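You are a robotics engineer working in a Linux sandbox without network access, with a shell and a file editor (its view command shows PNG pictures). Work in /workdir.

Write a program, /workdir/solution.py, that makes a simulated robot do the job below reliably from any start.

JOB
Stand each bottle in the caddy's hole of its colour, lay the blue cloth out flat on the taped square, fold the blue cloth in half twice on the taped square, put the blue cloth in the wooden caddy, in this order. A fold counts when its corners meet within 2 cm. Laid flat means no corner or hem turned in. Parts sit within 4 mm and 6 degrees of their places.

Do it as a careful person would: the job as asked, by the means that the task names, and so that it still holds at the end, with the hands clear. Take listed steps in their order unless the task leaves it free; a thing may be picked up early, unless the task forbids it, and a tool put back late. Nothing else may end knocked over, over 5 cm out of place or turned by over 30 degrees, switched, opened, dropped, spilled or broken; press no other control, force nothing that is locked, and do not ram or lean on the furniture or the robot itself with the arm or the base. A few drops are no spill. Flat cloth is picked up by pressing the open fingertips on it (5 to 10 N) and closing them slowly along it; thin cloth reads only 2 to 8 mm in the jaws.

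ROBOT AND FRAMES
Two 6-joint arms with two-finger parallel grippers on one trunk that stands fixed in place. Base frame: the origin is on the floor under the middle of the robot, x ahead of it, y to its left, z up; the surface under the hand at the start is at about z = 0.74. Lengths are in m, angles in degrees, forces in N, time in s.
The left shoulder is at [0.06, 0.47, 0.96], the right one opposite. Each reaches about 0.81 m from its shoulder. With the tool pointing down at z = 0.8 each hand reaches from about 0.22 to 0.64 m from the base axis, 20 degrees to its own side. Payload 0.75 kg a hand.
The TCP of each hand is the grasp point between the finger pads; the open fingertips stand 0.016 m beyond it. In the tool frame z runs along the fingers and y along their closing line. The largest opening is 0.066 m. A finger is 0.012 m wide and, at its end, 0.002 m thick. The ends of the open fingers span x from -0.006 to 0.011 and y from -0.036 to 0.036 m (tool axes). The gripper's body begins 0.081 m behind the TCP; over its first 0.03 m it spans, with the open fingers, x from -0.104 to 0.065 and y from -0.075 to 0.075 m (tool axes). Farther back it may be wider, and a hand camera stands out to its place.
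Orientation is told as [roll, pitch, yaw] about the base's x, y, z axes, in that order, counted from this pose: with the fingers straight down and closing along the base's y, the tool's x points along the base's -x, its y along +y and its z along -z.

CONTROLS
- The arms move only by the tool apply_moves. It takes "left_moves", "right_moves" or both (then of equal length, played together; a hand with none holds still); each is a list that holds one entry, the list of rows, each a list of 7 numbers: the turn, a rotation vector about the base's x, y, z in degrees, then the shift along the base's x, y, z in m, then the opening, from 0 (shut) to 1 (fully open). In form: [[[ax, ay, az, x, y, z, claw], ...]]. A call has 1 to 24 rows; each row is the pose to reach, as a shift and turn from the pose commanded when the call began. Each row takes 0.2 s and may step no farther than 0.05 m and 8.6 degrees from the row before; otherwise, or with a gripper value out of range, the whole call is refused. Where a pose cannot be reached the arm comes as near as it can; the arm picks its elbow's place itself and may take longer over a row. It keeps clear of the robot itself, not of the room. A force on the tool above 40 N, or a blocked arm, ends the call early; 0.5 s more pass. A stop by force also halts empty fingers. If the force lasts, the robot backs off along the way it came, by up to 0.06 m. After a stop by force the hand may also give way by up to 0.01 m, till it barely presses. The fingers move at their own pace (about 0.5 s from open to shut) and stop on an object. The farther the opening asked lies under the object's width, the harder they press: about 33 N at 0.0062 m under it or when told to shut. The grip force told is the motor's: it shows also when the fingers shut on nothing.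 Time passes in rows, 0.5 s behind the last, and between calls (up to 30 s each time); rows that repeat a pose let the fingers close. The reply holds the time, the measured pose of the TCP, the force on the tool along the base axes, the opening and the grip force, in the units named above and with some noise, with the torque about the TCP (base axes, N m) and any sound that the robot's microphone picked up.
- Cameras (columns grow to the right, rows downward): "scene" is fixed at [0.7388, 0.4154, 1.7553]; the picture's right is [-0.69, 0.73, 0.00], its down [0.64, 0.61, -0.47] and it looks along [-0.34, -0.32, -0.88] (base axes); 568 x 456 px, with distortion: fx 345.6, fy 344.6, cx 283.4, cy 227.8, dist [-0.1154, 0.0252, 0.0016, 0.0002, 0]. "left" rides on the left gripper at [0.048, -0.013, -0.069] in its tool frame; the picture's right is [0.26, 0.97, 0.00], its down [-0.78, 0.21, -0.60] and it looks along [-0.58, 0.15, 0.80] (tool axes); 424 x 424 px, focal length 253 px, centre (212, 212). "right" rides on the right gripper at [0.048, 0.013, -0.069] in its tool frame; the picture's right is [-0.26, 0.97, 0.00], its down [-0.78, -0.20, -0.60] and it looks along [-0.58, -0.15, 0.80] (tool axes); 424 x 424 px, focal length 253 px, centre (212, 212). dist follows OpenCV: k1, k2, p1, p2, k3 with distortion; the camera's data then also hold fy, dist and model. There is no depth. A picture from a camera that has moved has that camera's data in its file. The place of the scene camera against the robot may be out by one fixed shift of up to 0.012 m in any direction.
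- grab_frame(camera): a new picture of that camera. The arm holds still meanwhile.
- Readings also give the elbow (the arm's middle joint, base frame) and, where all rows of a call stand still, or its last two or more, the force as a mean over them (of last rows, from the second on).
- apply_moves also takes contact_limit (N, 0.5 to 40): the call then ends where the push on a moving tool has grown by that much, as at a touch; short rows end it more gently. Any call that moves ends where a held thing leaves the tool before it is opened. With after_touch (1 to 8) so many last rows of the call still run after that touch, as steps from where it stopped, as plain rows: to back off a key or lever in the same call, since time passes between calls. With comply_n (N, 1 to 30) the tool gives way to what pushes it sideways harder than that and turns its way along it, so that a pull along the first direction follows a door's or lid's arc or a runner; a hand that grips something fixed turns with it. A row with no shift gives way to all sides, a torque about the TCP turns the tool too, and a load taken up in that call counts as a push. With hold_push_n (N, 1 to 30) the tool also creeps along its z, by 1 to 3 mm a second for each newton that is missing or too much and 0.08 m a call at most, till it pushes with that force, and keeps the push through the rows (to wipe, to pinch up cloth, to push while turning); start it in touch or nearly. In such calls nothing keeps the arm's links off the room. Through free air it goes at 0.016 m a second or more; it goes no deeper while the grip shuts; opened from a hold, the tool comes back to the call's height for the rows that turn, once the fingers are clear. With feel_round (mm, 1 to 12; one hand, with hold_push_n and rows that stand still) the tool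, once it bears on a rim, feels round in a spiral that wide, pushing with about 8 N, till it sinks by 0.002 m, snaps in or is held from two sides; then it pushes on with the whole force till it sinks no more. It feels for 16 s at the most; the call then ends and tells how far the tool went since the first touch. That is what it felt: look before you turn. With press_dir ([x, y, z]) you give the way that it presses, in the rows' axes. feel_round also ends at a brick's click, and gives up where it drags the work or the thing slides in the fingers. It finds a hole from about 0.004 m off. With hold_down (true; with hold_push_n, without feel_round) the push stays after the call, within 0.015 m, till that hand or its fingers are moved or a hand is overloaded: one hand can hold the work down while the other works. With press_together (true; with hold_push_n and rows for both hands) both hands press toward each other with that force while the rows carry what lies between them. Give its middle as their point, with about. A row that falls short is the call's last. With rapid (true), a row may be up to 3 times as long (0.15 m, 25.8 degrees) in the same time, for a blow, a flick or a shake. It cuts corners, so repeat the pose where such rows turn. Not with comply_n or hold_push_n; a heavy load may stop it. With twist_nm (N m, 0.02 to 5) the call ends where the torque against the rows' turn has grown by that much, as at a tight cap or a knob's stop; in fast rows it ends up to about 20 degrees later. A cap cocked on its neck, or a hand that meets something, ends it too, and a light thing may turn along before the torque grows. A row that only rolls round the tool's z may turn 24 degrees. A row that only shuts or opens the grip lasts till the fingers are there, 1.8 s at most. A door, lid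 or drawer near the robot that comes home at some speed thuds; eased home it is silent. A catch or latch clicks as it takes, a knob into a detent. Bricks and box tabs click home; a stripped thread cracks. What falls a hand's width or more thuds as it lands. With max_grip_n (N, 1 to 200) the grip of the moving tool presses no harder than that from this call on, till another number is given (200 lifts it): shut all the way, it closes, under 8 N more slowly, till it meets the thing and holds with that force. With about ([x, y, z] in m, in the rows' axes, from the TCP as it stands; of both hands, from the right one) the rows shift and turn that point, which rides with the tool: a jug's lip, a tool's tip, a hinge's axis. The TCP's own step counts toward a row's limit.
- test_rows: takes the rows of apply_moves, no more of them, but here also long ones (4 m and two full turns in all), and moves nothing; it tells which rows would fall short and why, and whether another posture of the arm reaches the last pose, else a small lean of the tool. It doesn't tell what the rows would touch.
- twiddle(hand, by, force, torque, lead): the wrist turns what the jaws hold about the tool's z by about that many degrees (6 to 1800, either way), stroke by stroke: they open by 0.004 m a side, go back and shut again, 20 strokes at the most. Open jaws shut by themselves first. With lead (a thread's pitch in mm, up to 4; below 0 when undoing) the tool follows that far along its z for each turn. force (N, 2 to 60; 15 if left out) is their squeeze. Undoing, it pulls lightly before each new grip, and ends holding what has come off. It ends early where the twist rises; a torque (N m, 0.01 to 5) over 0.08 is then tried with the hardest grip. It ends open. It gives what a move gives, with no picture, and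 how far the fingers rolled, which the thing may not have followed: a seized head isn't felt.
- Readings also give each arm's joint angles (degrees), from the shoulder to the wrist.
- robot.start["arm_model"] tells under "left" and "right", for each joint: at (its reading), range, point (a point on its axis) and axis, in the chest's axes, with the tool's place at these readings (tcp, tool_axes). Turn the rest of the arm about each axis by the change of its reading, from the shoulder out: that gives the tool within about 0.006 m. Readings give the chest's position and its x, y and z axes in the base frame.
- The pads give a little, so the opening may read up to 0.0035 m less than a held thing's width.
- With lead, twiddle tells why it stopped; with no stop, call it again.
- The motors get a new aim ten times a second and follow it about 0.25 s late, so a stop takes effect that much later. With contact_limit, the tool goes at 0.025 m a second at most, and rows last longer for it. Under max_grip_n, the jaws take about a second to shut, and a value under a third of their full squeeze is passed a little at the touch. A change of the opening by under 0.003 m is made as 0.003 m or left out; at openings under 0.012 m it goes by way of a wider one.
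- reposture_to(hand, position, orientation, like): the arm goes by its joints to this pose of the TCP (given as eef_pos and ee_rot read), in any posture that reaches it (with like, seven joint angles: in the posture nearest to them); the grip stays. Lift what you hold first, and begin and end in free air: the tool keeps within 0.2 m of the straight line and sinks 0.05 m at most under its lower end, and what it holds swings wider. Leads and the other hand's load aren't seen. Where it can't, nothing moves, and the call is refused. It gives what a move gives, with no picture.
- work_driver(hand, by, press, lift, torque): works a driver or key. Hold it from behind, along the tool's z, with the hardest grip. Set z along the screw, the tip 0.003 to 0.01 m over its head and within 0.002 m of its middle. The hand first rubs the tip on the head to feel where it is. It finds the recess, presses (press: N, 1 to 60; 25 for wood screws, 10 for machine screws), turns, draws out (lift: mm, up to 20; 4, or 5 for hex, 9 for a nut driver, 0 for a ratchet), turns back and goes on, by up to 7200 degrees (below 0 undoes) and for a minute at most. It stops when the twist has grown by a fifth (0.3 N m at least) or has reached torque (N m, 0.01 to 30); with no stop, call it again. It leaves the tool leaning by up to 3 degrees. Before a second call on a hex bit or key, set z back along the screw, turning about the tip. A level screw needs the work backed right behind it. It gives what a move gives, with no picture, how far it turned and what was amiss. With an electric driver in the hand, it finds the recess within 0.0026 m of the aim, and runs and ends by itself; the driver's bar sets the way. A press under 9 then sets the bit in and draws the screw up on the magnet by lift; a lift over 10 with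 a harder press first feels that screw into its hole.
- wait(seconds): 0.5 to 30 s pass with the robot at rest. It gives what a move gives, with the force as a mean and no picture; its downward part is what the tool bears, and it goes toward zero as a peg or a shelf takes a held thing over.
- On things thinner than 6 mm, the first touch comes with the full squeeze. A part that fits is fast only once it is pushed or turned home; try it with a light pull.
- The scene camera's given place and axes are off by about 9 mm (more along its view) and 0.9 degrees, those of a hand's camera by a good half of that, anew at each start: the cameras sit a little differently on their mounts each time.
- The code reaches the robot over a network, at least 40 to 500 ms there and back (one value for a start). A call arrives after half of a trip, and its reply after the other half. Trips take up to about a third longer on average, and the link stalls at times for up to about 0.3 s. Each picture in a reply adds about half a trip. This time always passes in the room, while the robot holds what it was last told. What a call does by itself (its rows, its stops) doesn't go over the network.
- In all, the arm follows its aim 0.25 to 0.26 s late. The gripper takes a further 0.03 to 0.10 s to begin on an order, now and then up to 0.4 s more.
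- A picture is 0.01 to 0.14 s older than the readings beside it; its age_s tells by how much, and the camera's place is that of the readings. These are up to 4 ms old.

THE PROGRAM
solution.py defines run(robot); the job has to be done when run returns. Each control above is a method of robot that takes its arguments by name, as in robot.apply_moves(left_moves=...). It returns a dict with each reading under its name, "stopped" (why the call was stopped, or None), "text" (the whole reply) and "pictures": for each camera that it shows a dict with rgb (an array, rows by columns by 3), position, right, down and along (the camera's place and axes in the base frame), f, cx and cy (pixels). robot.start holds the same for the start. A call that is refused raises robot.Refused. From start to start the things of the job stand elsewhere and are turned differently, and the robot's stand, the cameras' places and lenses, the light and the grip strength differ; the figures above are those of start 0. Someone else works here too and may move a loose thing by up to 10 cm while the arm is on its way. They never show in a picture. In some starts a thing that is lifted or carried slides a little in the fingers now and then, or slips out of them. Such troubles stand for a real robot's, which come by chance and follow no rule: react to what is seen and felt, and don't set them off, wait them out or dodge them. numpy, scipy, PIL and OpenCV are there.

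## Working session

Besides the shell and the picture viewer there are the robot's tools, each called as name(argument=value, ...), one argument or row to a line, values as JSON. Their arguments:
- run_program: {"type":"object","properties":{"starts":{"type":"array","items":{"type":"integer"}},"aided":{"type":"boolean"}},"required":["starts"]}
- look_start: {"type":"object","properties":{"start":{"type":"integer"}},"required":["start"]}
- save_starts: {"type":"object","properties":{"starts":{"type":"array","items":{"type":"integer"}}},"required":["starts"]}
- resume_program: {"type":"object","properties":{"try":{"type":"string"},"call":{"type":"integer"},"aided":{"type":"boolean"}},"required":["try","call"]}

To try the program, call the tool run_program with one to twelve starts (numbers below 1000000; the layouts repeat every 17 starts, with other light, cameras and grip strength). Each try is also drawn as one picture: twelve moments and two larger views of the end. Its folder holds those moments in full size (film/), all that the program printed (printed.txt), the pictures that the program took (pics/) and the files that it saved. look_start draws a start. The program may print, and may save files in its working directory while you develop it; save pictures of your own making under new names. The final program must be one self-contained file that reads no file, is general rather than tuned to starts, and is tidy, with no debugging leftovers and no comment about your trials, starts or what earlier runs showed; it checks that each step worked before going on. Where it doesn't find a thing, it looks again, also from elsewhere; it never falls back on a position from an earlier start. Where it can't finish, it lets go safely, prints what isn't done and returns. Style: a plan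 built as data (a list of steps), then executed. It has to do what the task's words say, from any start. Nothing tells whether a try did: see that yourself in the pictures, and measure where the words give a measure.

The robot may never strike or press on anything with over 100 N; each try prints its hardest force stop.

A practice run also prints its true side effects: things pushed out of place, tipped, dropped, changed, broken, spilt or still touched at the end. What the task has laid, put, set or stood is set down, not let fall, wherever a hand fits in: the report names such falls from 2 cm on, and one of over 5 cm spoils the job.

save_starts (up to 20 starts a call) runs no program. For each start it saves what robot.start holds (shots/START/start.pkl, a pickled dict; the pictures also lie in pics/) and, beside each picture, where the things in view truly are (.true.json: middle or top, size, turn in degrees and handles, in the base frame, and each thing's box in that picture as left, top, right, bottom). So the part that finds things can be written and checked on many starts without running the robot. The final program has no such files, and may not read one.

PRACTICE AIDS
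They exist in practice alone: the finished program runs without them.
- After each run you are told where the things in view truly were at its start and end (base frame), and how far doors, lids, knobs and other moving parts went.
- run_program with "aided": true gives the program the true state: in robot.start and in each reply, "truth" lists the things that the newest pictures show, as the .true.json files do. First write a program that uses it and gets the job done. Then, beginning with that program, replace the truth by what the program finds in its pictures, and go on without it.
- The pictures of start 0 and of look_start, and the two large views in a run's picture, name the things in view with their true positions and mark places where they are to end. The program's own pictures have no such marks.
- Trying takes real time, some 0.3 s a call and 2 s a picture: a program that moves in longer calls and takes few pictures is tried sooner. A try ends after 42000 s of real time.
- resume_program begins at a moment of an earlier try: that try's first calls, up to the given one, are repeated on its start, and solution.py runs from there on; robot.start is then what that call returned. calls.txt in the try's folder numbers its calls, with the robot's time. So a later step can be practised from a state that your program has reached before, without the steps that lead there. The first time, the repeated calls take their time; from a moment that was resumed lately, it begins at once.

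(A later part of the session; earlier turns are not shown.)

```bash
cd /workdir/dev; cat m1*.py
```

```text
from contextlib import suppress
from functools import cached_property
from itertools import permutations, product
from typing import Callable, NamedTuple

import cv2
import numpy as np
from scipy.ndimage import gaussian_filter1d, minimum_filter1d, uniform_filter1d
from scipy.optimize import brentq, least_squares, linear_sum_assignment
from scipy.spatial.distance import cdist
from scipy.spatial.transform import Rotation

cv2.setNumThreads(1)

HANDS = ("left", "right")
SIDE = {"left": 1, "right": -1}
OTHER = {"left": "right", "right": "left"}
TABLE = 0.74
UP = np.array([0.0, 0.0, 1.0])

# The gripper. Poses in this program are those of the point midway between the fingertips.
JAW = 0.066
TIP = np.array([0.004, 0.0, 0.016])
TIP_CORNERS = np.array([[x, y, 0.0158] for y in (-0.033, 0.033) for x in (0.009, -0.0014)])
POINTING_DOWN = np.diag([-1.0, 1.0, -1.0])

# The joints: dead band by friction and sag (degrees), stiffness (N m a degree).
JOINTS = [0, 1, 3, 4, 5, 6]
FRICTION = np.array([0.15, 0.85, 0.45, 0.13, 0.25, 0.2])
SAG = np.array([0.0, -1.1, 0.0, 0.0, -0.3, 0.0])
STIFFNESS = np.array([4.0, 4.0, 6.0, 3.0, 4.0, 2.0])
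FRICTION_FORCE = 3.0
# How far the wrist may go from the shoulder, and how far the elbow stays bent (degrees).
SPAN, LEAST_BEND = 0.586, 30.0

# The taped square: half the distance between the tapes' middles along x and y, and the tape's width.
SQUARE_HALF = np.array([0.16, 0.18])
TAPE = 0.02


class Trouble(Exception):
    """An attempt at a step has gone wrong."""


class Stopped(Trouble):
    """The robot has ended a move early."""


# ---------------------------------------------------------------- geometry

def unit(v):
    v = np.asarray(v, float)
    return v / (np.linalg.norm(v, axis=-1, keepdims=True) + 1e-12)


def dist(a, b):
    return float(np.linalg.norm(np.asarray(a, float) - b))


def at(xy, height=0.0):
    """The point that high above a place on the table."""
    xy = np.asarray(xy, float)[..., :2]
    return np.concatenate([xy, np.full(xy.shape[:-1] + (1,), TABLE + height)], -1)


def heading(v):
    return float(np.degrees(np.arctan2(v[1], v[0])))


def along(degrees):
    return np.array([np.cos(np.radians(degrees)), np.sin(np.radians(degrees))])


def wrap(degrees, period=360.0):
    return (degrees + period / 2) % period - period / 2


def exp_rot(vector):
    return Rotation.from_rotvec(vector).as_matrix()


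def log_rot(matrix):
    return Rotation.from_matrix(matrix).as_rotvec()


def turn_between(a, b):
    return float(np.degrees(np.linalg.norm(log_rot(a @ b.T))))


def tool(yaw=0.0, lean=0.0, roll=0.0):
    """Fingers down and closing across the heading yaw, their tips swung forward by lean."""
    return Rotation.from_euler("xyz", [roll, -lean, yaw], degrees=True).as_matrix() @ POINTING_DOWN


def swing_and_yaw(R):
    """A hand's axes as a tilt (a rotation vector) of the upright hand with some heading."""
    axis = np.cross(-UP, R[:, 2])
    swing = unit(axis) * np.arctan2(np.linalg.norm(axis), -R[2, 2])
    return swing, heading(exp_rot(-swing) @ R[:, 1]) - 90


def hand_shape(p, R, opening=JAW):
    """Points on the fingers, the camera, the body and the wrist of a hand."""
    fingers = [(x * (0.0085 + 0.15 * h), y * (opening / 2 + thick), h) for h in np.arange(0, 0.09, 0.02)
               for x in (-1, 1) for y in (-1, 1) for thick in (0, 0.003 + 0.5 * h)]
    camera = product((0.03, 0.05, 0.07), (-0.03, 0, 0.03), (0.068,))
    body = product(np.linspace(-0.108, 0.061, 7), np.linspace(-0.075, 0.075, 7), (0.097, 0.127))
    wrist = product((-0.05, 0, 0.05), (-0.05, 0, 0.05), (0.16, 0.19, 0.22, 0.25))
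    return p + (np.array([*fingers, *camera, *body, *wrist]) * [1, 1, -1]) @ R.T


# ---------------------------------------------------------------- cameras

class View:
    """A picture with its camera's place p and axes R."""

    def __init__(self, picture):
        self.rgb = np.ascontiguousarray(picture["rgb"][..., :3])
        self.p = np.array(picture["position"], float)
        axes = np.array([picture["right"], picture["down"], picture["along"]], float)
        self.R = Rotation.from_matrix(axes.T).as_matrix()
        self.focal = np.array([picture["f"], picture.get("fy", picture["f"])], float)
        self.centre = np.array([picture["cx"], picture["cy"]], float) - 0.5
        self.lens = None if picture.get("dist") is None else np.array(picture["dist"], float)
        self.log = np.log(cv2.GaussianBlur(self.rgb.astype(np.float32), (0, 0), 0.7) + 4)
        self.clear = np.ones(self.rgb.shape[:2], np.float32)

    @cached_property
    def grey(self):
        """The colour of the bare table, as a logarithm."""
        pixels = np.stack(np.meshgrid(*[np.arange(2, size, 5.0) for size in self.rgb.shape[1::-1]]), -1).reshape(-1, 2)
        places, shades = self.hit(pixels), read_pixels(self.log, pixels)
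        bare = ((read_pixels(self.clear, pixels) > 0.99) & (np.ptp(shades, axis=1) < 0.4)
                & (places[:, 0] > -SQUARE_HALF[0] - 0.03) & (np.linalg.norm(places - self.p * [1, 1, 0] - TABLE * UP, axis=1) < 0.4))
        return np.median(shades[bare], 0) if bare.sum() > 50 else np.full(3, np.median(shades))

    def project(self, points):
        local = (np.asarray(points, float) - self.p) @ self.R
        xy = local[..., :2] / np.maximum(local[..., 2:], 1e-3)
        if self.lens is not None:
            k1, k2, p1, p2, k3 = self.lens
            x, y = xy[..., 0], xy[..., 1]
            r2 = np.minimum(x * x + y * y, 2.0)
            k = 1 + r2 * (k1 + r2 * (k2 + r2 * k3))
            xy = np.stack([x * k + 2 * p1 * x * y + p2 * (r2 + 2 * x * x),
                           y * k + p1 * (r2 + 2 * y * y) + 2 * p2 * x * y], -1)
        return xy * self.focal + self.centre

    def rays(self, pixels):
        xy = (np.asarray(pixels, float) - self.centre) / self.focal
        if self.lens is not None:
            xy = cv2.undistortPoints(xy.reshape(-1, 1, 2), np.eye(3), self.lens).reshape(xy.shape)
        return np.concatenate([xy, np.ones_like(xy[..., :1])], -1) @ self.R.T

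    def hit(self, pixels, height=0.0):
        """Where the pixels' rays meet the level that high above the table."""
        rays = self.rays(pixels)
        return self.p + rays * ((TABLE + height - self.p[2]) / np.minimum(rays[..., 2:], -1e-3))

    def sample(self, image, points):
        """The image's values at points in space; zero outside it."""
        return read_pixels(image, self.project(points))


def read_pixels(image, pixels):
    flat = np.clip(pixels, -9, 9999).astype(np.float32).reshape(-1, 2)
    grid = np.resize(flat, (-(-len(flat) // 1024), 1024, 2))
    values = cv2.remap(image, grid, None, cv2.INTER_LINEAR).reshape((-1,) + image.shape[2:])
    return values[:len(flat)].reshape(pixels.shape[:-1] + image.shape[2:])


def edge_offsets(profiles, offsets):
    """Where each profile rises most steeply, and how steeply."""
    slope = np.maximum(gaussian_filter1d(profiles, 1.5, axis=-1, order=1, mode="nearest"), 0)
    peak = slope.max(-1, keepdims=True)
    near = np.abs(np.arange(slope.shape[-1]) - slope.argmax(-1)[..., None]) <= 6
    weight = np.maximum(slope - 0.5 * peak, 0) * near + 1e-9
    return (weight * offsets).sum(-1) / weight.sum(-1), peak[..., 0]


def fit_line(points):
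    """The line (nx, ny, c) with nx x + ny y + c = 0 through most of the points."""
    points = np.asarray(points, np.float32)
    dx, dy, x, y = cv2.fitLine(points, cv2.DIST_L1, 0, 1e-5, 1e-4).ravel().astype(float)
    return np.array([-dy, dx, dy * x - dx * y])


def crossing(a, b):
    point = np.cross(a, b)
    return point[:2] / (point[2] if abs(point[2]) > 1e-9 else 1e-9)


def find_fingertips(view, side, expected):
    """The four corners of the open fingertips in a hand camera's picture, or None."""
    grey = view.log.mean(2)
    corners = []
    for finger, edge_headings in enumerate(((174, 118), (29, 78))):
        first, second = expected[2 * finger:2 * finger + 2]
        before, after = (along(h) * [side, 1] * 40 for h in edge_headings)
        outline = np.array([first + before, first, second, second + after])
        ways = unit(np.diff(outline, axis=0))
        outward = ways[:, ::-1] * [1, -1] * side * (1 - 2 * finger)
        shares = np.linspace(0.2, 0.8, 12)[:, None]
        spots = outline[:-1, None] + np.diff(outline, axis=0)[:, None] * shares
        shifts = np.stack(np.meshgrid(*[np.arange(-40, 41, 1.5)] * 2), -1).reshape(-1, 1, 1, 2)
        contrast = (read_pixels(grey, spots + shifts + 3 * outward[:, None])
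                    - read_pixels(grey, spots + shifts - 3 * outward[:, None]))
        score = np.clip(contrast, -0.6, 0.6).mean((1, 2))
        if score.max() < 0.25:
            return None
        spots = spots + shifts[score.argmax()]
        offsets = np.arange(-5, 5.1, 0.4)
        across = read_pixels(np.exp(grey), spots[:, :, None] + offsets[:, None] * outward[:, None, None])
        edges = spots + edge_offsets(across, offsets)[0][..., None] * outward[:, None]
        lines = [fit_line(edge) for edge in edges]
        corners += [crossing(lines[0], lines[1]), crossing(lines[1], lines[2])]
    return np.array(corners)


def tape_likeness(view):
    """Per pixel: how yellow, how bright, whether seen."""
    warm = (view.log[..., 0] + view.log[..., 1]) / 2
    return np.dstack([warm - view.log[..., 2], warm, view.clear])


def band_score(middle, one_side, other_side):
    """Above 0.4 where a band is brighter and yellower than the like ground on both its sides."""
    rise = np.minimum(middle - one_side, middle - other_side)
    unlike = np.abs(one_side - other_side)
    score = np.minimum(rise[..., 0] / 0.15, rise[..., 1] / 0.2) - unlike[..., 1] - 2 * unlike[..., 0]
    return np.where(np.minimum(one_side[..., 2], other_side[..., 2]) > 0.99, score, -1.0)


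def square_sides(step):
    """For each side of the square: the axis across it, its sign, and points along its middle."""
    for axis in (0, 1):
        for sign in (-1, 1):
            run = np.arange(0.025 - SQUARE_HALF[1 - axis], SQUARE_HALF[1 - axis] - 0.024, step)
            points = np.zeros((len(run), 2))
            points[:, axis], points[:, 1 - axis] = sign * SQUARE_HALF[axis], run
            yield axis, sign, points


def search_square(view):
    """The centre and heading of the taped square wherever it shows best in a view, or None."""
    cell = 0.004
    xs, ys = np.arange(0.0, 1.0, cell), np.arange(-0.6, 0.6, cell)
    plan = cv2.blur(view.sample(tape_likeness(view), at(np.stack(np.meshgrid(xs, ys, indexing="ij"), -1))), (2, 2))
    bands = [band_score(plan, np.roll(plan, 5, a), np.roll(plan, -5, a)) > 0.4 for a in (0, 1)]
    bands = [cv2.GaussianBlur(b.astype(np.float32), (0, 0), 2) for b in bands]
    best = (0.35, None)
    for yaw in np.arange(-24, 25, 2.0):
        votes = 0
        for axis, _, points in square_sides(0.02):
            shifts = np.round(points @ [along(yaw), along(yaw + 90)] / cell).astype(int)
            votes = votes + np.sqrt(np.mean([np.roll(bands[axis], -s, (0, 1)) for s in shifts], 0)) / 4
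        i, j = np.unravel_index(votes.argmax(), votes.shape)
        if votes[i, j] > best[0]:
            best = (votes[i, j], (np.array([xs[i], ys[j]]), yaw))
    return best[1]


def tape_edges(view, features, reach):
    """Rows (u, v, axis, coordinate): pixels on the tape's edges and where they belong."""
    offsets = np.arange(-reach - TAPE, reach + TAPE, 0.001)
    width, flank = 20, 16
    rows = []
    for axis, sign, points in square_sides(0.008):
        across = np.eye(2)[axis]
        strips = view.sample(features, at(points[:, None] + offsets[:, None] * across))
        ground = uniform_filter1d(strips, 6, axis=1)
        score = band_score(uniform_filter1d(strips, 12, axis=1), np.roll(ground, flank, 1), np.roll(ground, -flank, 1))
        score[:, :width] = score[:, -width:] = -1
        for i in np.flatnonzero(score.max(1) > 0.4):
            for edge in (-1, 1):
                span = score[i].argmax() + edge * np.arange(flank, 2, -1)
                offset = edge_offsets(strips[i, span, :2].sum(1), offsets[span])[0]
                pixel = view.project(at(points[i] + offset * across))
                rows.append([*pixel, axis, sign * SQUARE_HALF[axis] + edge * TAPE / 2])
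    return np.array(rows).reshape(-1, 4)


def register(view, shift_doubt, turn_doubt):
    """Corrects the view's camera pose by the tape; gives the fit's information matrix, or None."""
    p, R = view.p, view.R
    features = tape_likeness(view)
    doubt = np.repeat([shift_doubt, turn_doubt], 3)
    change = np.zeros(6)
    stages = ((0.05, 0.008), (0.025, 0.003), (0.008, 0.001))

    def misfit(x, rows, scale):
        view.p, view.R = p + x[:3], exp_rot(x[3:]) @ R
        errors = view.hit(rows[:, :2])[np.arange(len(rows)), rows[:, 2].astype(int)] - rows[:, 3]
        return np.r_[errors, x / doubt * scale]

    for reach, scale in stages[0 if turn_doubt > 0.03 else 1:]:
        rows = tape_edges(view, features, reach)
        if len(rows) < 30:
            view.p, view.R = p, R
            return None
        fit = least_squares(misfit, change, loss="cauchy", f_scale=scale, args=(rows, scale))
        change = fit.x
        good = np.abs(misfit(change, rows, scale)[:-6]) < 0.002
    if good.mean() < 0.8:
        view.p, view.R = p, R
        return None
    slopes = fit.jac[:-6][good] / 0.0015
    return slopes.T @ slopes


# ---------------------------------------------------------------- arms

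class Calibration:
    """What the pictures tell of the robot's stand and of each arm's errors.

    Positions in this program are told from the middle of the taped square, x away from the robot.
    """

    # Joint offsets (6), a shift of the whole arm (3), shift (3) and turn (3) of the camera on its mount.
    ARM_DOUBT = np.r_[np.radians([1.2, 0.6, 0.8, 3.0, 2.5, 2.5]), 0.005, 0.005, 0.003, [0.004] * 3, [0.006] * 3]

    def __init__(self):
        doubt = np.r_[self.ARM_DOUBT, self.ARM_DOUBT, 0.04, 0.04, 0.07]
        self.errors, self.evidence, self.information = np.zeros(33), np.zeros(33), np.diag(doubt ** -2.0)
        self.rough_stand = np.zeros(3)

    def stand(self):
        """The place and axes of the robot's base."""
        x, y, yaw = self.rough_stand + self.errors[30:]
        return np.array([x, y, 0.0]), exp_rot(yaw * UP)

    def state(self):
        return self.errors, self.evidence, self.information

    def take(self, misfit, weight):
        """Takes in a measurement whose misfit depends on the errors."""
        evidence, information = self.evidence, self.information
        for _ in range(3):
            errors, base = self.errors, misfit()
            slopes = []
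            for step in np.eye(33) * 1e-5:
                self.errors = errors + step
                slopes.append((misfit() - base) / 1e-5)
            slopes = np.array(slopes)
            self.information = information + slopes @ weight @ slopes.T
            self.evidence = evidence + slopes @ weight @ (errors @ slopes - base)
< truncated lines 347-420 >
...adings (near q) that bring the fingertips to that pose, and by how much they miss it."""
        facing, offsets = self.facing(p), np.degrees(self.errors[:6])
        usual = np.array([-self.side * facing, 30, 75, 0, 70, self.side * wrap(swing_and_yaw(R)[1] - facing)])
        origin, axes = self.calibration.stand()
        goal = (p - R @ TIP - origin) @ axes - self.errors[6:9], axes.T @ R
        best = self.inverse(*goal, usual if q is None else q + offsets)
        if q is not None and best[1] > 0.003:
            best = min(best, self.inverse(*goal, usual), key=lambda found: found[1])
        return best[0] - offsets, best[1]

    def overreach(self, p, R):
        return dist(p + R @ self.wrist, self.shoulder) - SPAN

    def eased(self, p, R):
        """The axes R, tilted outward just as far as the arm's length needs."""
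        across = np.r_[along(self.facing(p) - 90), 0]

        def excess(angle):
            return self.overreach(p, exp_rot(across * angle) @ R)

        if excess(0.0) <= 0:
            return R
        return exp_rot(across * (brentq(excess, 0.0, 1.0, xtol=1e-4) if excess(1.0) < 0 else 1.0)) @ R

    def facing(self, p):
        return heading(np.asarray(p)[:2] - self.shoulder[:2])

    def yaw_of(self, p, R):
        """The hand's heading, counted so that it never passes the wrist's end."""
        return self.facing(p) + wrap(swing_and_yaw(R)[1] - self.facing(p))

    def reaches(self, p, R):
        """Whether the pose is reached clear of the joints' ends and of the stretched postures."""
        if self.overreach(p, R) > -0.004:
            return False
        q, miss = self.solve(p, R)
        margin = np.array([5, 4, 4, 5, 4, 10])
        return miss < 0.001 and q[4] > 12 and (q > self.limits[0] + margin).all() and (q < self.limits[1] - margin).all()

    def read(self, reply):
        turn = Rotation.from_euler("xyz", reply[self.name + "_ee_rot"], degrees=True).as_matrix()
        rounded = np.array(reply[self.name + "_joint angles"])[JOINTS]
        q, miss = self.inverse(np.array(reply[self.name + "_eef_pos"]), turn @ POINTING_DOWN, rounded)
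        self.q = q if np.abs(q - rounded).max() < 1.0 else rounded
        self.opening = reply[self.name + "_opening"]
        self.force = np.array(reply[self.name + "_force"])

    def resume(self):
        """Takes the present posture as the one that was asked for."""
        self.wanted, self.drag, self.push = self.q.copy(), np.zeros(6), np.zeros(3)
        self.told = self.forward(self.q + SAG)[:2]
        self.aim = self.pose()

    def order(self, p, R, push):
        """The TCP pose to command for a fingertip pose, allowing for sag, friction and a push."""
        q = self.solve(p, self.eased(p, R), self.wanted)[0]
        self.drag = np.clip(self.drag + (q - self.wanted) / 0.08, -1, 1)
        self.wanted, self.aim, self.push = q, (p, R), push
        give = self.forward(q)[2][:3].T @ push / STIFFNESS
        return self.forward(np.clip(q + SAG + FRICTION * self.drag + give, *(self.limits + [[0.5], [-0.5]])))[:2]

    def learn_offset(self):
        """In free air, what the arm is off by shows where its command truly lies."""
        found = self.wanted + 0.9 * (self.q - self.wanted)
        (p, R), (p_wanted, R_wanted) = self.forward(found)[:2], self.forward(self.wanted)[:2]
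        self.told, self.wanted = (self.told[0] + p - p_wanted, R @ R_wanted.T @ self.told[1]), found

    def camera(self, q):
        p, R = self.true_tcp(q)
        return p + R @ (self.mount[0] + self.errors[9:12]), R @ exp_rot(self.errors[12:]) @ self.mount[1]

    def posture_of(self, view):
        R = view.R @ self.mount[1].T
        return self.inverse(view.p - R @ self.mount[0], R, self.q)[0]

    def tips_in_picture(self, view, points=TIP_CORNERS):
        local = (points * [1, self.side, 1] - self.mount[0] - self.errors[9:12]) @ exp_rot(self.errors[12:]) @ self.mount[1]
        return local[:, :2] / local[:, 2:] * view.focal + view.centre


def between(a, b, shares, turn=None):
    """Waypoints (p, R, claw, push) on the straight way from a to b; the hand turns the short way or by turn."""
    (swing, yaw), (last_swing, last_yaw) = swing_and_yaw(a[1]), swing_and_yaw(b[1])
    turn = wrap(last_yaw - yaw) if turn is None else turn
    return [(a[0] + (b[0] - a[0]) * s, exp_rot(swing + (last_swing - swing) * s) @ tool(yaw + turn * s),
             a[2] + (b[2] - a[2]) * s, a[3] + (b[3] - a[3]) * s) for s in shares]


def to(p=None, R=None, claw=None, press=0.0):
    """A goal for one hand; what is left out stays as it is. press: its push on the table, in N."""
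    return None if p is None else np.asarray(p, float), R, claw, -press * UP


def leg(step=0.042, rows=1, **goals):
    """A straight stretch for the named hands, in at least that many rows of at most that step."""
    return goals, step, rows


def resting(hand):
    return to([-0.12, SIDE[hand] * 0.42, TABLE + 0.32], tool(-SIDE[hand] * 45), 1.0)


class Rig:
    """The robot with both its arms and its cameras."""

    def __init__(self, robot):
        self.robot = robot
        self.calibration = Calibration()
        self.arms = {hand: Arm(hand, robot.start, self.calibration) for hand in HANDS}
        self.square_found, self.moves = False, 0

    def route(self, legs):
        hands = [hand for hand in HANDS if any(hand in goals for goals, _, _ in legs)]
        now = {h: (*self.arms[h].aim, self.arms[h].claw, self.arms[h].push) for h in hands}
        paths = {h: [] for h in hands}
        for goals, step, rows in legs:
            ends = {h: tuple(old if new is None else new for old, new in zip(now[h], goals.get(h, now[h])))
                    for h in hands}
            turns = {h: self.arms[h].yaw_of(*ends[h][:2]) - self.arms[h].yaw_of(*now[h][:2]) for h in hands}
            for h in hands:
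                angle = max(abs(turns[h]), turn_between(ends[h][1], now[h][1]))
                rows = max(rows, dist(ends[h][0], now[h][0]) / step, angle / 7.4)
            rows = int(np.ceil(rows))
            for h in hands:
                paths[h] += between(now[h], ends[h], np.arange(1, rows + 1) / rows, turns[h])
            now = ends
        return paths

    def commands(self, paths):
        """Rows {hand: (p, R, claw, 0)} of commanded poses, none farther apart than a row may step."""
        rows = [{h: (*self.arms[h].told, self.arms[h].claw, 0) for h in paths}]
        for waypoints in zip(*paths.values()):
            last = rows[-1]
            row = {h: (*self.arms[h].order(p, R, push), claw, 0) for h, (p, R, claw, push) in zip(paths, waypoints)}
            parts = max(max(dist(row[h][0], last[h][0]) / 0.0495, turn_between(row[h][1], last[h][1]) / 8.55) for h in row)
            parts = max(1, int(np.ceil(parts)))
            pieces = {h: between(last[h], row[h], np.arange(1, parts + 1) / parts) for h in row}
            rows += [{h: pieces[h][k] for h in row} for k in range(parts)]
        return rows[1:]

    def move(self, *legs, free=True, **options):
        """Plays the legs. free: the hands end in free air."""
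        paths = self.route(legs)
        rows = self.commands(paths)
        self.moves += 1
        for first in range(0, len(rows), 24):
            part = rows[first:first + 24]
            moves = {}
            for hand in paths:
                p0, R0 = self.arms[hand].told
                moves[hand + "_moves"] = [[[*np.degrees(log_rot(R @ R0.T)).tolist(), *(p - p0).tolist(),
                                            float(np.clip(claw, 0, 1))] for p, R, claw, _ in (row[hand] for row in part)]]
            reply = self.robot.apply_moves(**moves, **options)
            for arm in self.arms.values():
                arm.read(reply)
            for hand in paths:
                p, R, self.arms[hand].claw, _ = part[-1][hand]
                self.arms[hand].told = (p, R)
            if reply["stopped"]:
                for hand in paths:
                    self.arms[hand].resume()
                raise Stopped(reply["stopped"])
        for hand in paths:
            if free and not self.arms[hand].push.any():
                self.arms[hand].learn_offset()

    def come_anew(self, **goals):
        """Comes down on the goals from a little above, so that the joints' friction acts as it did before."""
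        goals = {h: (self.arms[h].aim[0] if goal[0] is None else goal[0], *goal[1:]) for h, goal in goals.items()}
        self.move(leg(rows=2, **{h: (goal[0] + 0.009 * UP, *goal[1:]) for h, goal in goals.items()}), leg(rows=2, **goals))

    def settle(self, hands, tolerance=0.002, upright=0.003):
        """Works off what the hands still miss their aim by."""
        for _ in range(3):
            misses = {h: self.arms[h].pose()[0] - self.arms[h].aim[0] for h in hands}
            say("      settle", {h: np.round(m * 1000, 1).tolist() for h, m in misses.items()})  #dev
            off = [h for h, miss in misses.items() if np.hypot(*miss[:2]) > tolerance or abs(miss[2]) > upright]
            if not off:
                return
            self.come_anew(**{h: to() for h in off})

    def press(self, hands, force):
        """Presses the fingertips down from just over the table; gives for each hand the push to ask for."""
        asked = dict.fromkeys(hands, force)
        for _ in range(4):
            self.move(leg(rows=2, **{h: to(press=asked[h]) for h in hands}), leg(**{h: to(press=asked[h]) for h in hands}))
            lacking = {h: force + FRICTION_FORCE - self.arms[h].force[2] for h in hands}
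            say("press", asked, {h: (self.arms[h].force.tolist(), round(self.arms[h].pose()[0][2] - TABLE, 4)) for h in hands})  #dev
            if all(-5 < lack < 2 for lack in lacking.values()):
                break
            asked = {h: float(np.clip(asked[h] + 0.8 * lacking[h], 1, 2.5 * force)) for h in hands}
        return asked

    def rest(self):
        """Lifts both hands and takes them aside."""
        if self.square_found:
            self.move(leg(**{h: to(at(arm.aim[0], max(0.2, arm.aim[0][2] - TABLE))) for h, arm in self.arms.items()}),
                      leg(**{hand: resting(hand) for hand in HANDS}))

    def is_resting(self):
        return all(dist(arm.pose()[0], resting(hand)[0]) < 0.05 for hand, arm in self.arms.items())

    def look(self, camera):
        """A new picture, its camera's pose corrected as well as is known."""
        view = View(self.robot.grab_frame(camera=camera)["pictures"][camera])
        if camera == "scene":
            origin, axes = self.calibration.stand()
            view.p, view.R = origin + axes @ view.p, axes @ view.R
            if self.square_found:
                register(view, 0.03, 0.04)
            return view
        arm = self.arms[camera]
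        q = arm.posture_of(view)
        if not arm.mount_known and arm.opening > JAW - 0.001:
            self.calibrate_mount(arm, view)
        view.clear = self.clear_of_fingers(arm, view)
        view.p, view.R = arm.camera(q)
        if self.square_found:
            arm.calibrations += self.calibrate_arm(arm, view, q)
        view.tool = arm.pose(q)
        return view

    def find_square(self, camera):
        """Looks for the taped square, from whose middle all positions are told from then on."""
        found = search_square(self.look(camera))
        if found:
            centre, yaw = found
            self.calibration.rough_stand = np.array([-centre @ along(yaw), -centre @ along(yaw + 90), -np.radians(yaw)])
            self.square_found = True
            for arm in self.arms.values():
                arm.aim = arm.pose(arm.wanted)
        return self.square_found

    def get_bearings(self):
        """Finds the taped square and calibrates both arms on it."""
        for hand in HANDS:
            self.look(hand)
        if not self.square_found and not any(self.find_square(camera) for camera in ("scene", *HANDS)):
            self.move(leg(**{hand: to([0.3, SIDE[hand] * 0.25, TABLE + 0.35], tool(-SIDE[hand] * 70), 1.0) for hand in HANDS}))
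            raise Trouble("the taped square is not to be seen")
        for place, height, yaw, lean in (((-0.08, 0.21), 0.35, -90, 10), ((0.0, 0.2), 0.24, -90, 0), ((-0.12, 0.16), 0.25, -20, 0)):
            self.move(leg(**{h: to(at(np.array(place) * [1, SIDE[h]], height), tool(SIDE[h] * yaw, lean), 1.0) for h in HANDS}),
                      leg(left=to(), right=to()))
            for hand in HANDS:
                self.look(hand)
        say("calibrated", [(a.calibrations, a.mount_known) for a in self.arms.values()], self.calibration.stand()[0])  #dev
        self.move(leg(left=resting("left")))

    def has_bearings(self):
        return all(arm.calibrations > 0 for arm in self.arms.values())

    def calibrate_mount(self, arm, view):
        """The open fingertips in the picture tell how the camera sits on the hand."""
        tips = find_fingertips(view, arm.side, arm.tips_in_picture(view))
        if tips is None:
            return
        fit, before = self.calibration, self.calibration.state()
        fit.take(lambda: (arm.tips_in_picture(view) - tips).ravel(), np.eye(8))
        arm.mount_known = np.abs(arm.tips_in_picture(view) - tips).max() < 2.5
        if not arm.mount_known:
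            fit.errors, fit.evidence, fit.information = before

    def calibrate_arm(self, arm, view, q):
        """The tape in the picture tells where the hand truly is; gives whether it showed well enough."""
        doubt = np.diag(np.linalg.inv(self.calibration.information))[arm.share]
        information = register(view, *((0.02, 0.08) if doubt[3:5].sum() > np.radians(1.5) ** 2 else (0.004, 0.012)))
        if information is None:
            return False
        scatter = np.diag(np.repeat([0.0007, 0.002], 3) ** 2)

        def misfit():
            p, R = arm.camera(q)
            return np.r_[p - view.p, log_rot(R @ view.R.T)]

        self.calibration.take(misfit, information @ np.linalg.inv(np.eye(6) + scatter @ information))
        trust = np.linalg.inv(scatter)
        change = np.linalg.solve(information + trust, trust @ misfit())
        view.p, view.R = view.p + change[:3], exp_rot(change[3:]) @ view.R
        return True

    @staticmethod
    def clear_of_fingers(arm, view):
        """One where the hand's own fingers do not hide the view."""
        clear = np.ones(view.rgb.shape[:2], np.float32)
        for sign in (-1, 1):
            inner = arm.opening / 2 - 0.001
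            section = [(0.011, 0.003, 0.017), (-0.003, 0.003, 0.017), (0.021, 0.022, -0.024), (-0.016, 0.02, -0.06)]
            points = np.array([[x, sign * (inner + y), z] for x, thick, z in section for y in (0, thick)]
                              + [[0.024, sign * (inner + 0.05), -0.03], [-0.016, sign * (inner + 0.05), -0.06]])
            hull = cv2.convexHull(np.round(arm.tips_in_picture(view, points)).astype(np.int32))
            cv2.fillConvexPoly(clear, hull, 0)
        return clear
```

```bash
cd /workdir/dev; sed -n 345,422p m1_core.py; cat m3_see_cloth.py
```

```text
            self.information = information + slopes @ weight @ slopes.T
            self.evidence = evidence + slopes @ weight @ (errors @ slopes - base)
            self.errors = np.linalg.solve(self.information, self.evidence)


class Arm:
    """One arm: its kinematics and what it was last told."""

    def __init__(self, name, start, calibration):
        self.name, self.side, self.calibration = name, SIDE[name], calibration
        self.share = slice(0, 15) if name == "left" else slice(15, 30)
        model = start["arm_model"][name]
        origin, axes = np.array(start["chest position"]), np.array(start["chest axes"])
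        self.zero = np.array(model["at"])[JOINTS]
        self.limits = np.array(model["range"], float)[JOINTS].T
        self.limits[0, 2] = LEAST_BEND
        self.pivots = origin + np.array(model["point"])[JOINTS] @ axes
        self.axes = unit(np.array(model["axis"])[JOINTS] @ axes)
        self.home = (origin + np.array(model["tcp"]) @ axes,
                     Rotation.from_matrix((np.array(model["tool_axes"]) @ axes).T).as_matrix())
        self.wrist = -TIP - UP * ((self.home[0] - self.pivots[4]) @ self.home[1][:, 2])
        self.mount_known, self.calibrations = False, 0
        self.q = self.zero.copy()
        self.read(start)
        view = View(start["pictures"][name])
        p, R = self.forward(self.q)[:2]
        self.mount = ((view.p - p) @ R, R.T @ view.R)
        self.claw = min(1.0, self.opening / JAW)
        self.resume()

    @property
    def errors(self):
        return self.calibration.errors[self.share]

    @property
    def shoulder(self):
        origin, axes = self.calibration.stand()
        return origin + axes @ (self.pivots[1] + self.errors[6:9])

    def forward(self, q):
        """The TCP's place, axes and Jacobian as the motors tell them."""
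        turns = exp_rot(self.axes * np.radians(q - self.zero)[:, None])
        R, shift, pivots, axes = np.eye(3), np.zeros(3), [], []
        for turn, pivot, axis in zip(turns, self.pivots, self.axes):
            pivots.append(R @ pivot + shift)
            axes.append(R @ axis)
            R = R @ turn
            shift = pivots[-1] - R @ pivot
        p = R @ self.home[0] + shift
        return p, R @ self.home[1], np.vstack([np.cross(axes, p - np.array(pivots)).T, np.array(axes).T])

    def inverse(self, p, R, q):
        """Joint angles near q for that TCP pose, and by how much they miss it."""
        weight = np.array([1, 1, 1, 0.2, 0.2, 0.2])
        for _ in range(40):
            p_now, R_now, jacobian = self.forward(q)
            miss = np.r_[p - p_now, log_rot(R @ R_now.T)] * weight
            if np.linalg.norm(miss) < 1e-4:
                break
            jacobian = jacobian * weight[:, None]
            step = np.degrees(np.linalg.solve(jacobian.T @ jacobian + 2e-5 * np.eye(6), jacobian.T @ miss))
            q = np.clip(q + step * min(1.0, 15 / np.abs(step).max()), *self.limits)
        return q, float(np.linalg.norm(miss))

    def true_tcp(self, q):
        p, R = self.forward(q + np.degrees(self.errors[:6]))[:2]
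        origin, axes = self.calibration.stand()
        return origin + axes @ (p + self.errors[6:9]), axes @ R

    def pose(self, q=None):
        """Where the fingertips truly are."""
        p, R = self.true_tcp(self.q if q is None else q)
        return p + R @ TIP, R

    def solve(self, p, R, q=None):
        """The motor readings (near q) that bring the fingertips to that pose, and by how much they miss it."""
        facing, offsets = self.facing(p), np.degrees(self.errors[:6])
        usual = np.array([-self.side * facing, 30, 75, 0, 70, self.side * wrap(swing_and_yaw(R)[1] - facing)])
# ---------------------------------------------------------------- seeing the cloth

CLOTH = np.array([0.256, 0.274])
HEAP_AREA, STRIDE = 0.006, 0.002


def blueness(view):
    """Per pixel: about 1 on the blue cloth, 0 or less on the table and the other things."""
    red, green, blue = np.moveaxis(view.log - view.grey, -1, 0)
    return np.minimum(blue - red, 2.6 * (blue - green))


def side_of(points):
    """The line through a stretch of outline, its direction from first to last, and how much it wavers."""
    line = fit_line(points)
    way = np.array([line[1], -line[0]])
    return line, way * np.sign(way @ (points[-1] - points[0]) + 1e-12), float(np.std(points @ line[:2]))


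class Vertex:
    """A pointed place of an outline, with the ways along its two sides."""

    def __init__(self, points, index):
        self.index = index
        sides = [side_of(points[(index + sign * np.arange(3, 18)) % len(points)]) for sign in (-1, 1)]
        self.ways = np.array([side[1] for side in sides])
        self.angle = (heading(self.ways[0]) - heading(self.ways[1])) % 360
        self.outward = -along(heading(self.ways[1]) + self.angle / 2)
        self.apex = crossing(sides[0][0], sides[1][0])
        self.blunt = float(np.linalg.norm(points - self.apex, axis=1).min())
        self.waver = sides[0][2] + sides[1][2]
        self.place = self.apex if self.blunt < 0.005 else points[index]

    @property
    def unlike_corner(self):
        """Below about 2 for a corner of the cloth that lies free."""
        return abs(self.angle - 88) / 15 + max(0.0, self.blunt - 0.0015) / 0.0015 + self.waver / 0.0012


class Outline:
    """The cloth's outline on the table, anticlockwise, as far as all the views agree on it."""

    def __init__(self, views, centre=(0.0, 0.0), reach=0.32, height=0.002):
        cell = reach / 250
        run = np.arange(-250, 251) * cell
        places = at(np.asarray(centre)[:2] + np.stack(np.meshgrid(run, run), -1), height)
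        blue = np.full(places.shape[:2], np.inf)
        for view in views:
            shade, clear = np.moveaxis(view.sample(np.dstack([blueness(view), view.clear]), places), -1, 0)
            blue = np.where(clear > 0.99, np.minimum(blue, shade), blue)
        unseen = np.isinf(blue)
        unseen[[0, -1]] = unseen[:, [0, -1]] = True
        mask = cv2.morphologyEx((~unseen & (blue > 0.27)).astype(np.uint8), cv2.MORPH_CLOSE, np.ones((3, 3), np.uint8))
        contours = cv2.findContours(mask, cv2.RETR_EXTERNAL, cv2.CHAIN_APPROX_NONE)[0]
        contour = max(contours, key=cv2.contourArea, default=None)
        self.area = 0.0 if contour is None else cv2.contourArea(contour) * cell ** 2
        self.found, self.vertices = self.area > 0.0008, []
        if not self.found:
            return
        moments = cv2.moments(contour)
        self.centre = places[0, 0, :2] + cell * np.array([moments["m10"], moments["m01"]]) / moments["m00"]
        ring = gaussian_filter1d(contour[::-1, 0].astype(float), 0.0012 / cell, axis=0, mode="wrap")
        lengths = np.r_[0, np.cumsum(np.linalg.norm(np.diff(ring, axis=0), axis=1))] * cell
        ring = np.stack([np.interp(np.arange(0, lengths[-1], STRIDE), lengths, column) for column in ring.T], -1)
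        self.points = places[0, 0, :2] + cell * ring
        self.true_edge = read_pixels(cv2.dilate(unseen.astype(np.float32), np.ones((5, 5), np.uint8)), ring) < 0.01
        back, on = np.roll(self.points, 10, 0) - self.points, np.roll(self.points, -10, 0) - self.points
        angles = np.degrees(np.arctan2(back[:, 1], back[:, 0]) - np.arctan2(on[:, 1], on[:, 0])) % 360
        pointed = (angles < 145) & (angles == minimum_filter1d(angles, 19, mode="wrap"))
        pointed &= minimum_filter1d(self.true_edge, 21, mode="wrap")
        self.vertices = [Vertex(self.points, index) for index in np.flatnonzero(pointed)]

    def depth(self, place):
        """How far a place lies inside the outline; below zero outside it."""
        return cv2.pointPolygonTest(self.points.astype(np.float32) * 1000, tuple(1000 * float(x) for x in place[:2]), True) / 1000

    def hems(self):
        """(doubt, corner, corner) for the pairs of vertices that may be the two ends of one hem, anticlockwise."""
        found = []
        for first, second in permutations(self.vertices, 2):
            chord, length = second.place - first.place, dist(second.place, first.place)
            aims = abs(wrap(heading(first.ways[1]) - heading(chord))) + abs(wrap(heading(second.ways[0]) - heading(-chord)))
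            stretch = np.roll(self.points, -first.index, 0)[:(second.index - first.index) % len(self.points) + 1]
            bulge = np.abs((stretch - first.place) @ along(heading(chord) - 90)).max()
            misfit = max(0.0, CLOTH[0] - length) / 0.02 + max(0.0, length - CLOTH[1]) / 0.005
            flaws = sorted(min(vertex.unlike_corner, 5.0) for vertex in (first, second))
            doubt = aims / 18 + min(bulge, 0.04) / 0.025 + misfit + flaws[0] / 1.5 + flaws[1] / 4
            if doubt < 7.5:
                found.append((doubt, first, second))
        return found

    @cached_property
    def box(self):
        """The near right, far right, far left and near left corner of the smallest rectangle around the outline."""
        corners = cv2.boxPoints(cv2.minAreaRect(self.points.astype(np.float32) * 1000)).astype(float) / 1000
        return np.array(sorted(corners, key=lambda corner: (heading(corner - corners.mean(0)) + 180) % 360))

    @property
    def sides(self):
        """The box's length away from the robot, and across."""
        return np.linalg.norm(self.box[[1, 3]] - self.box[0], axis=1)

    @property
    def skew(self):
        return heading(self.box[1] - self.box[0])

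    @property
    def gaps(self):
        """How far the box's corners lie off the cloth."""
        return np.array([-self.depth(corner) for corner in self.box])

    def corners(self):
        """The vertices at the box's four corners."""
        if len(self.vertices) < 4:
            raise Trouble("the cloth shows no four corners")
        return [min(self.vertices, key=lambda vertex: dist(vertex.place, corner)) for corner in self.box]

    def is_spread(self, slack):
        """Whether the outline is as long and as wide as the whole cloth, and fills its box."""
        return (np.sort(self.sides) > CLOTH - slack).all() and self.area > (0.965 - 4 * slack) * self.sides.prod()

    def is_on_square(self):
        return (np.abs(self.points).max(0) < SQUARE_HALF + 0.005).all() and abs(self.skew) < 12
```

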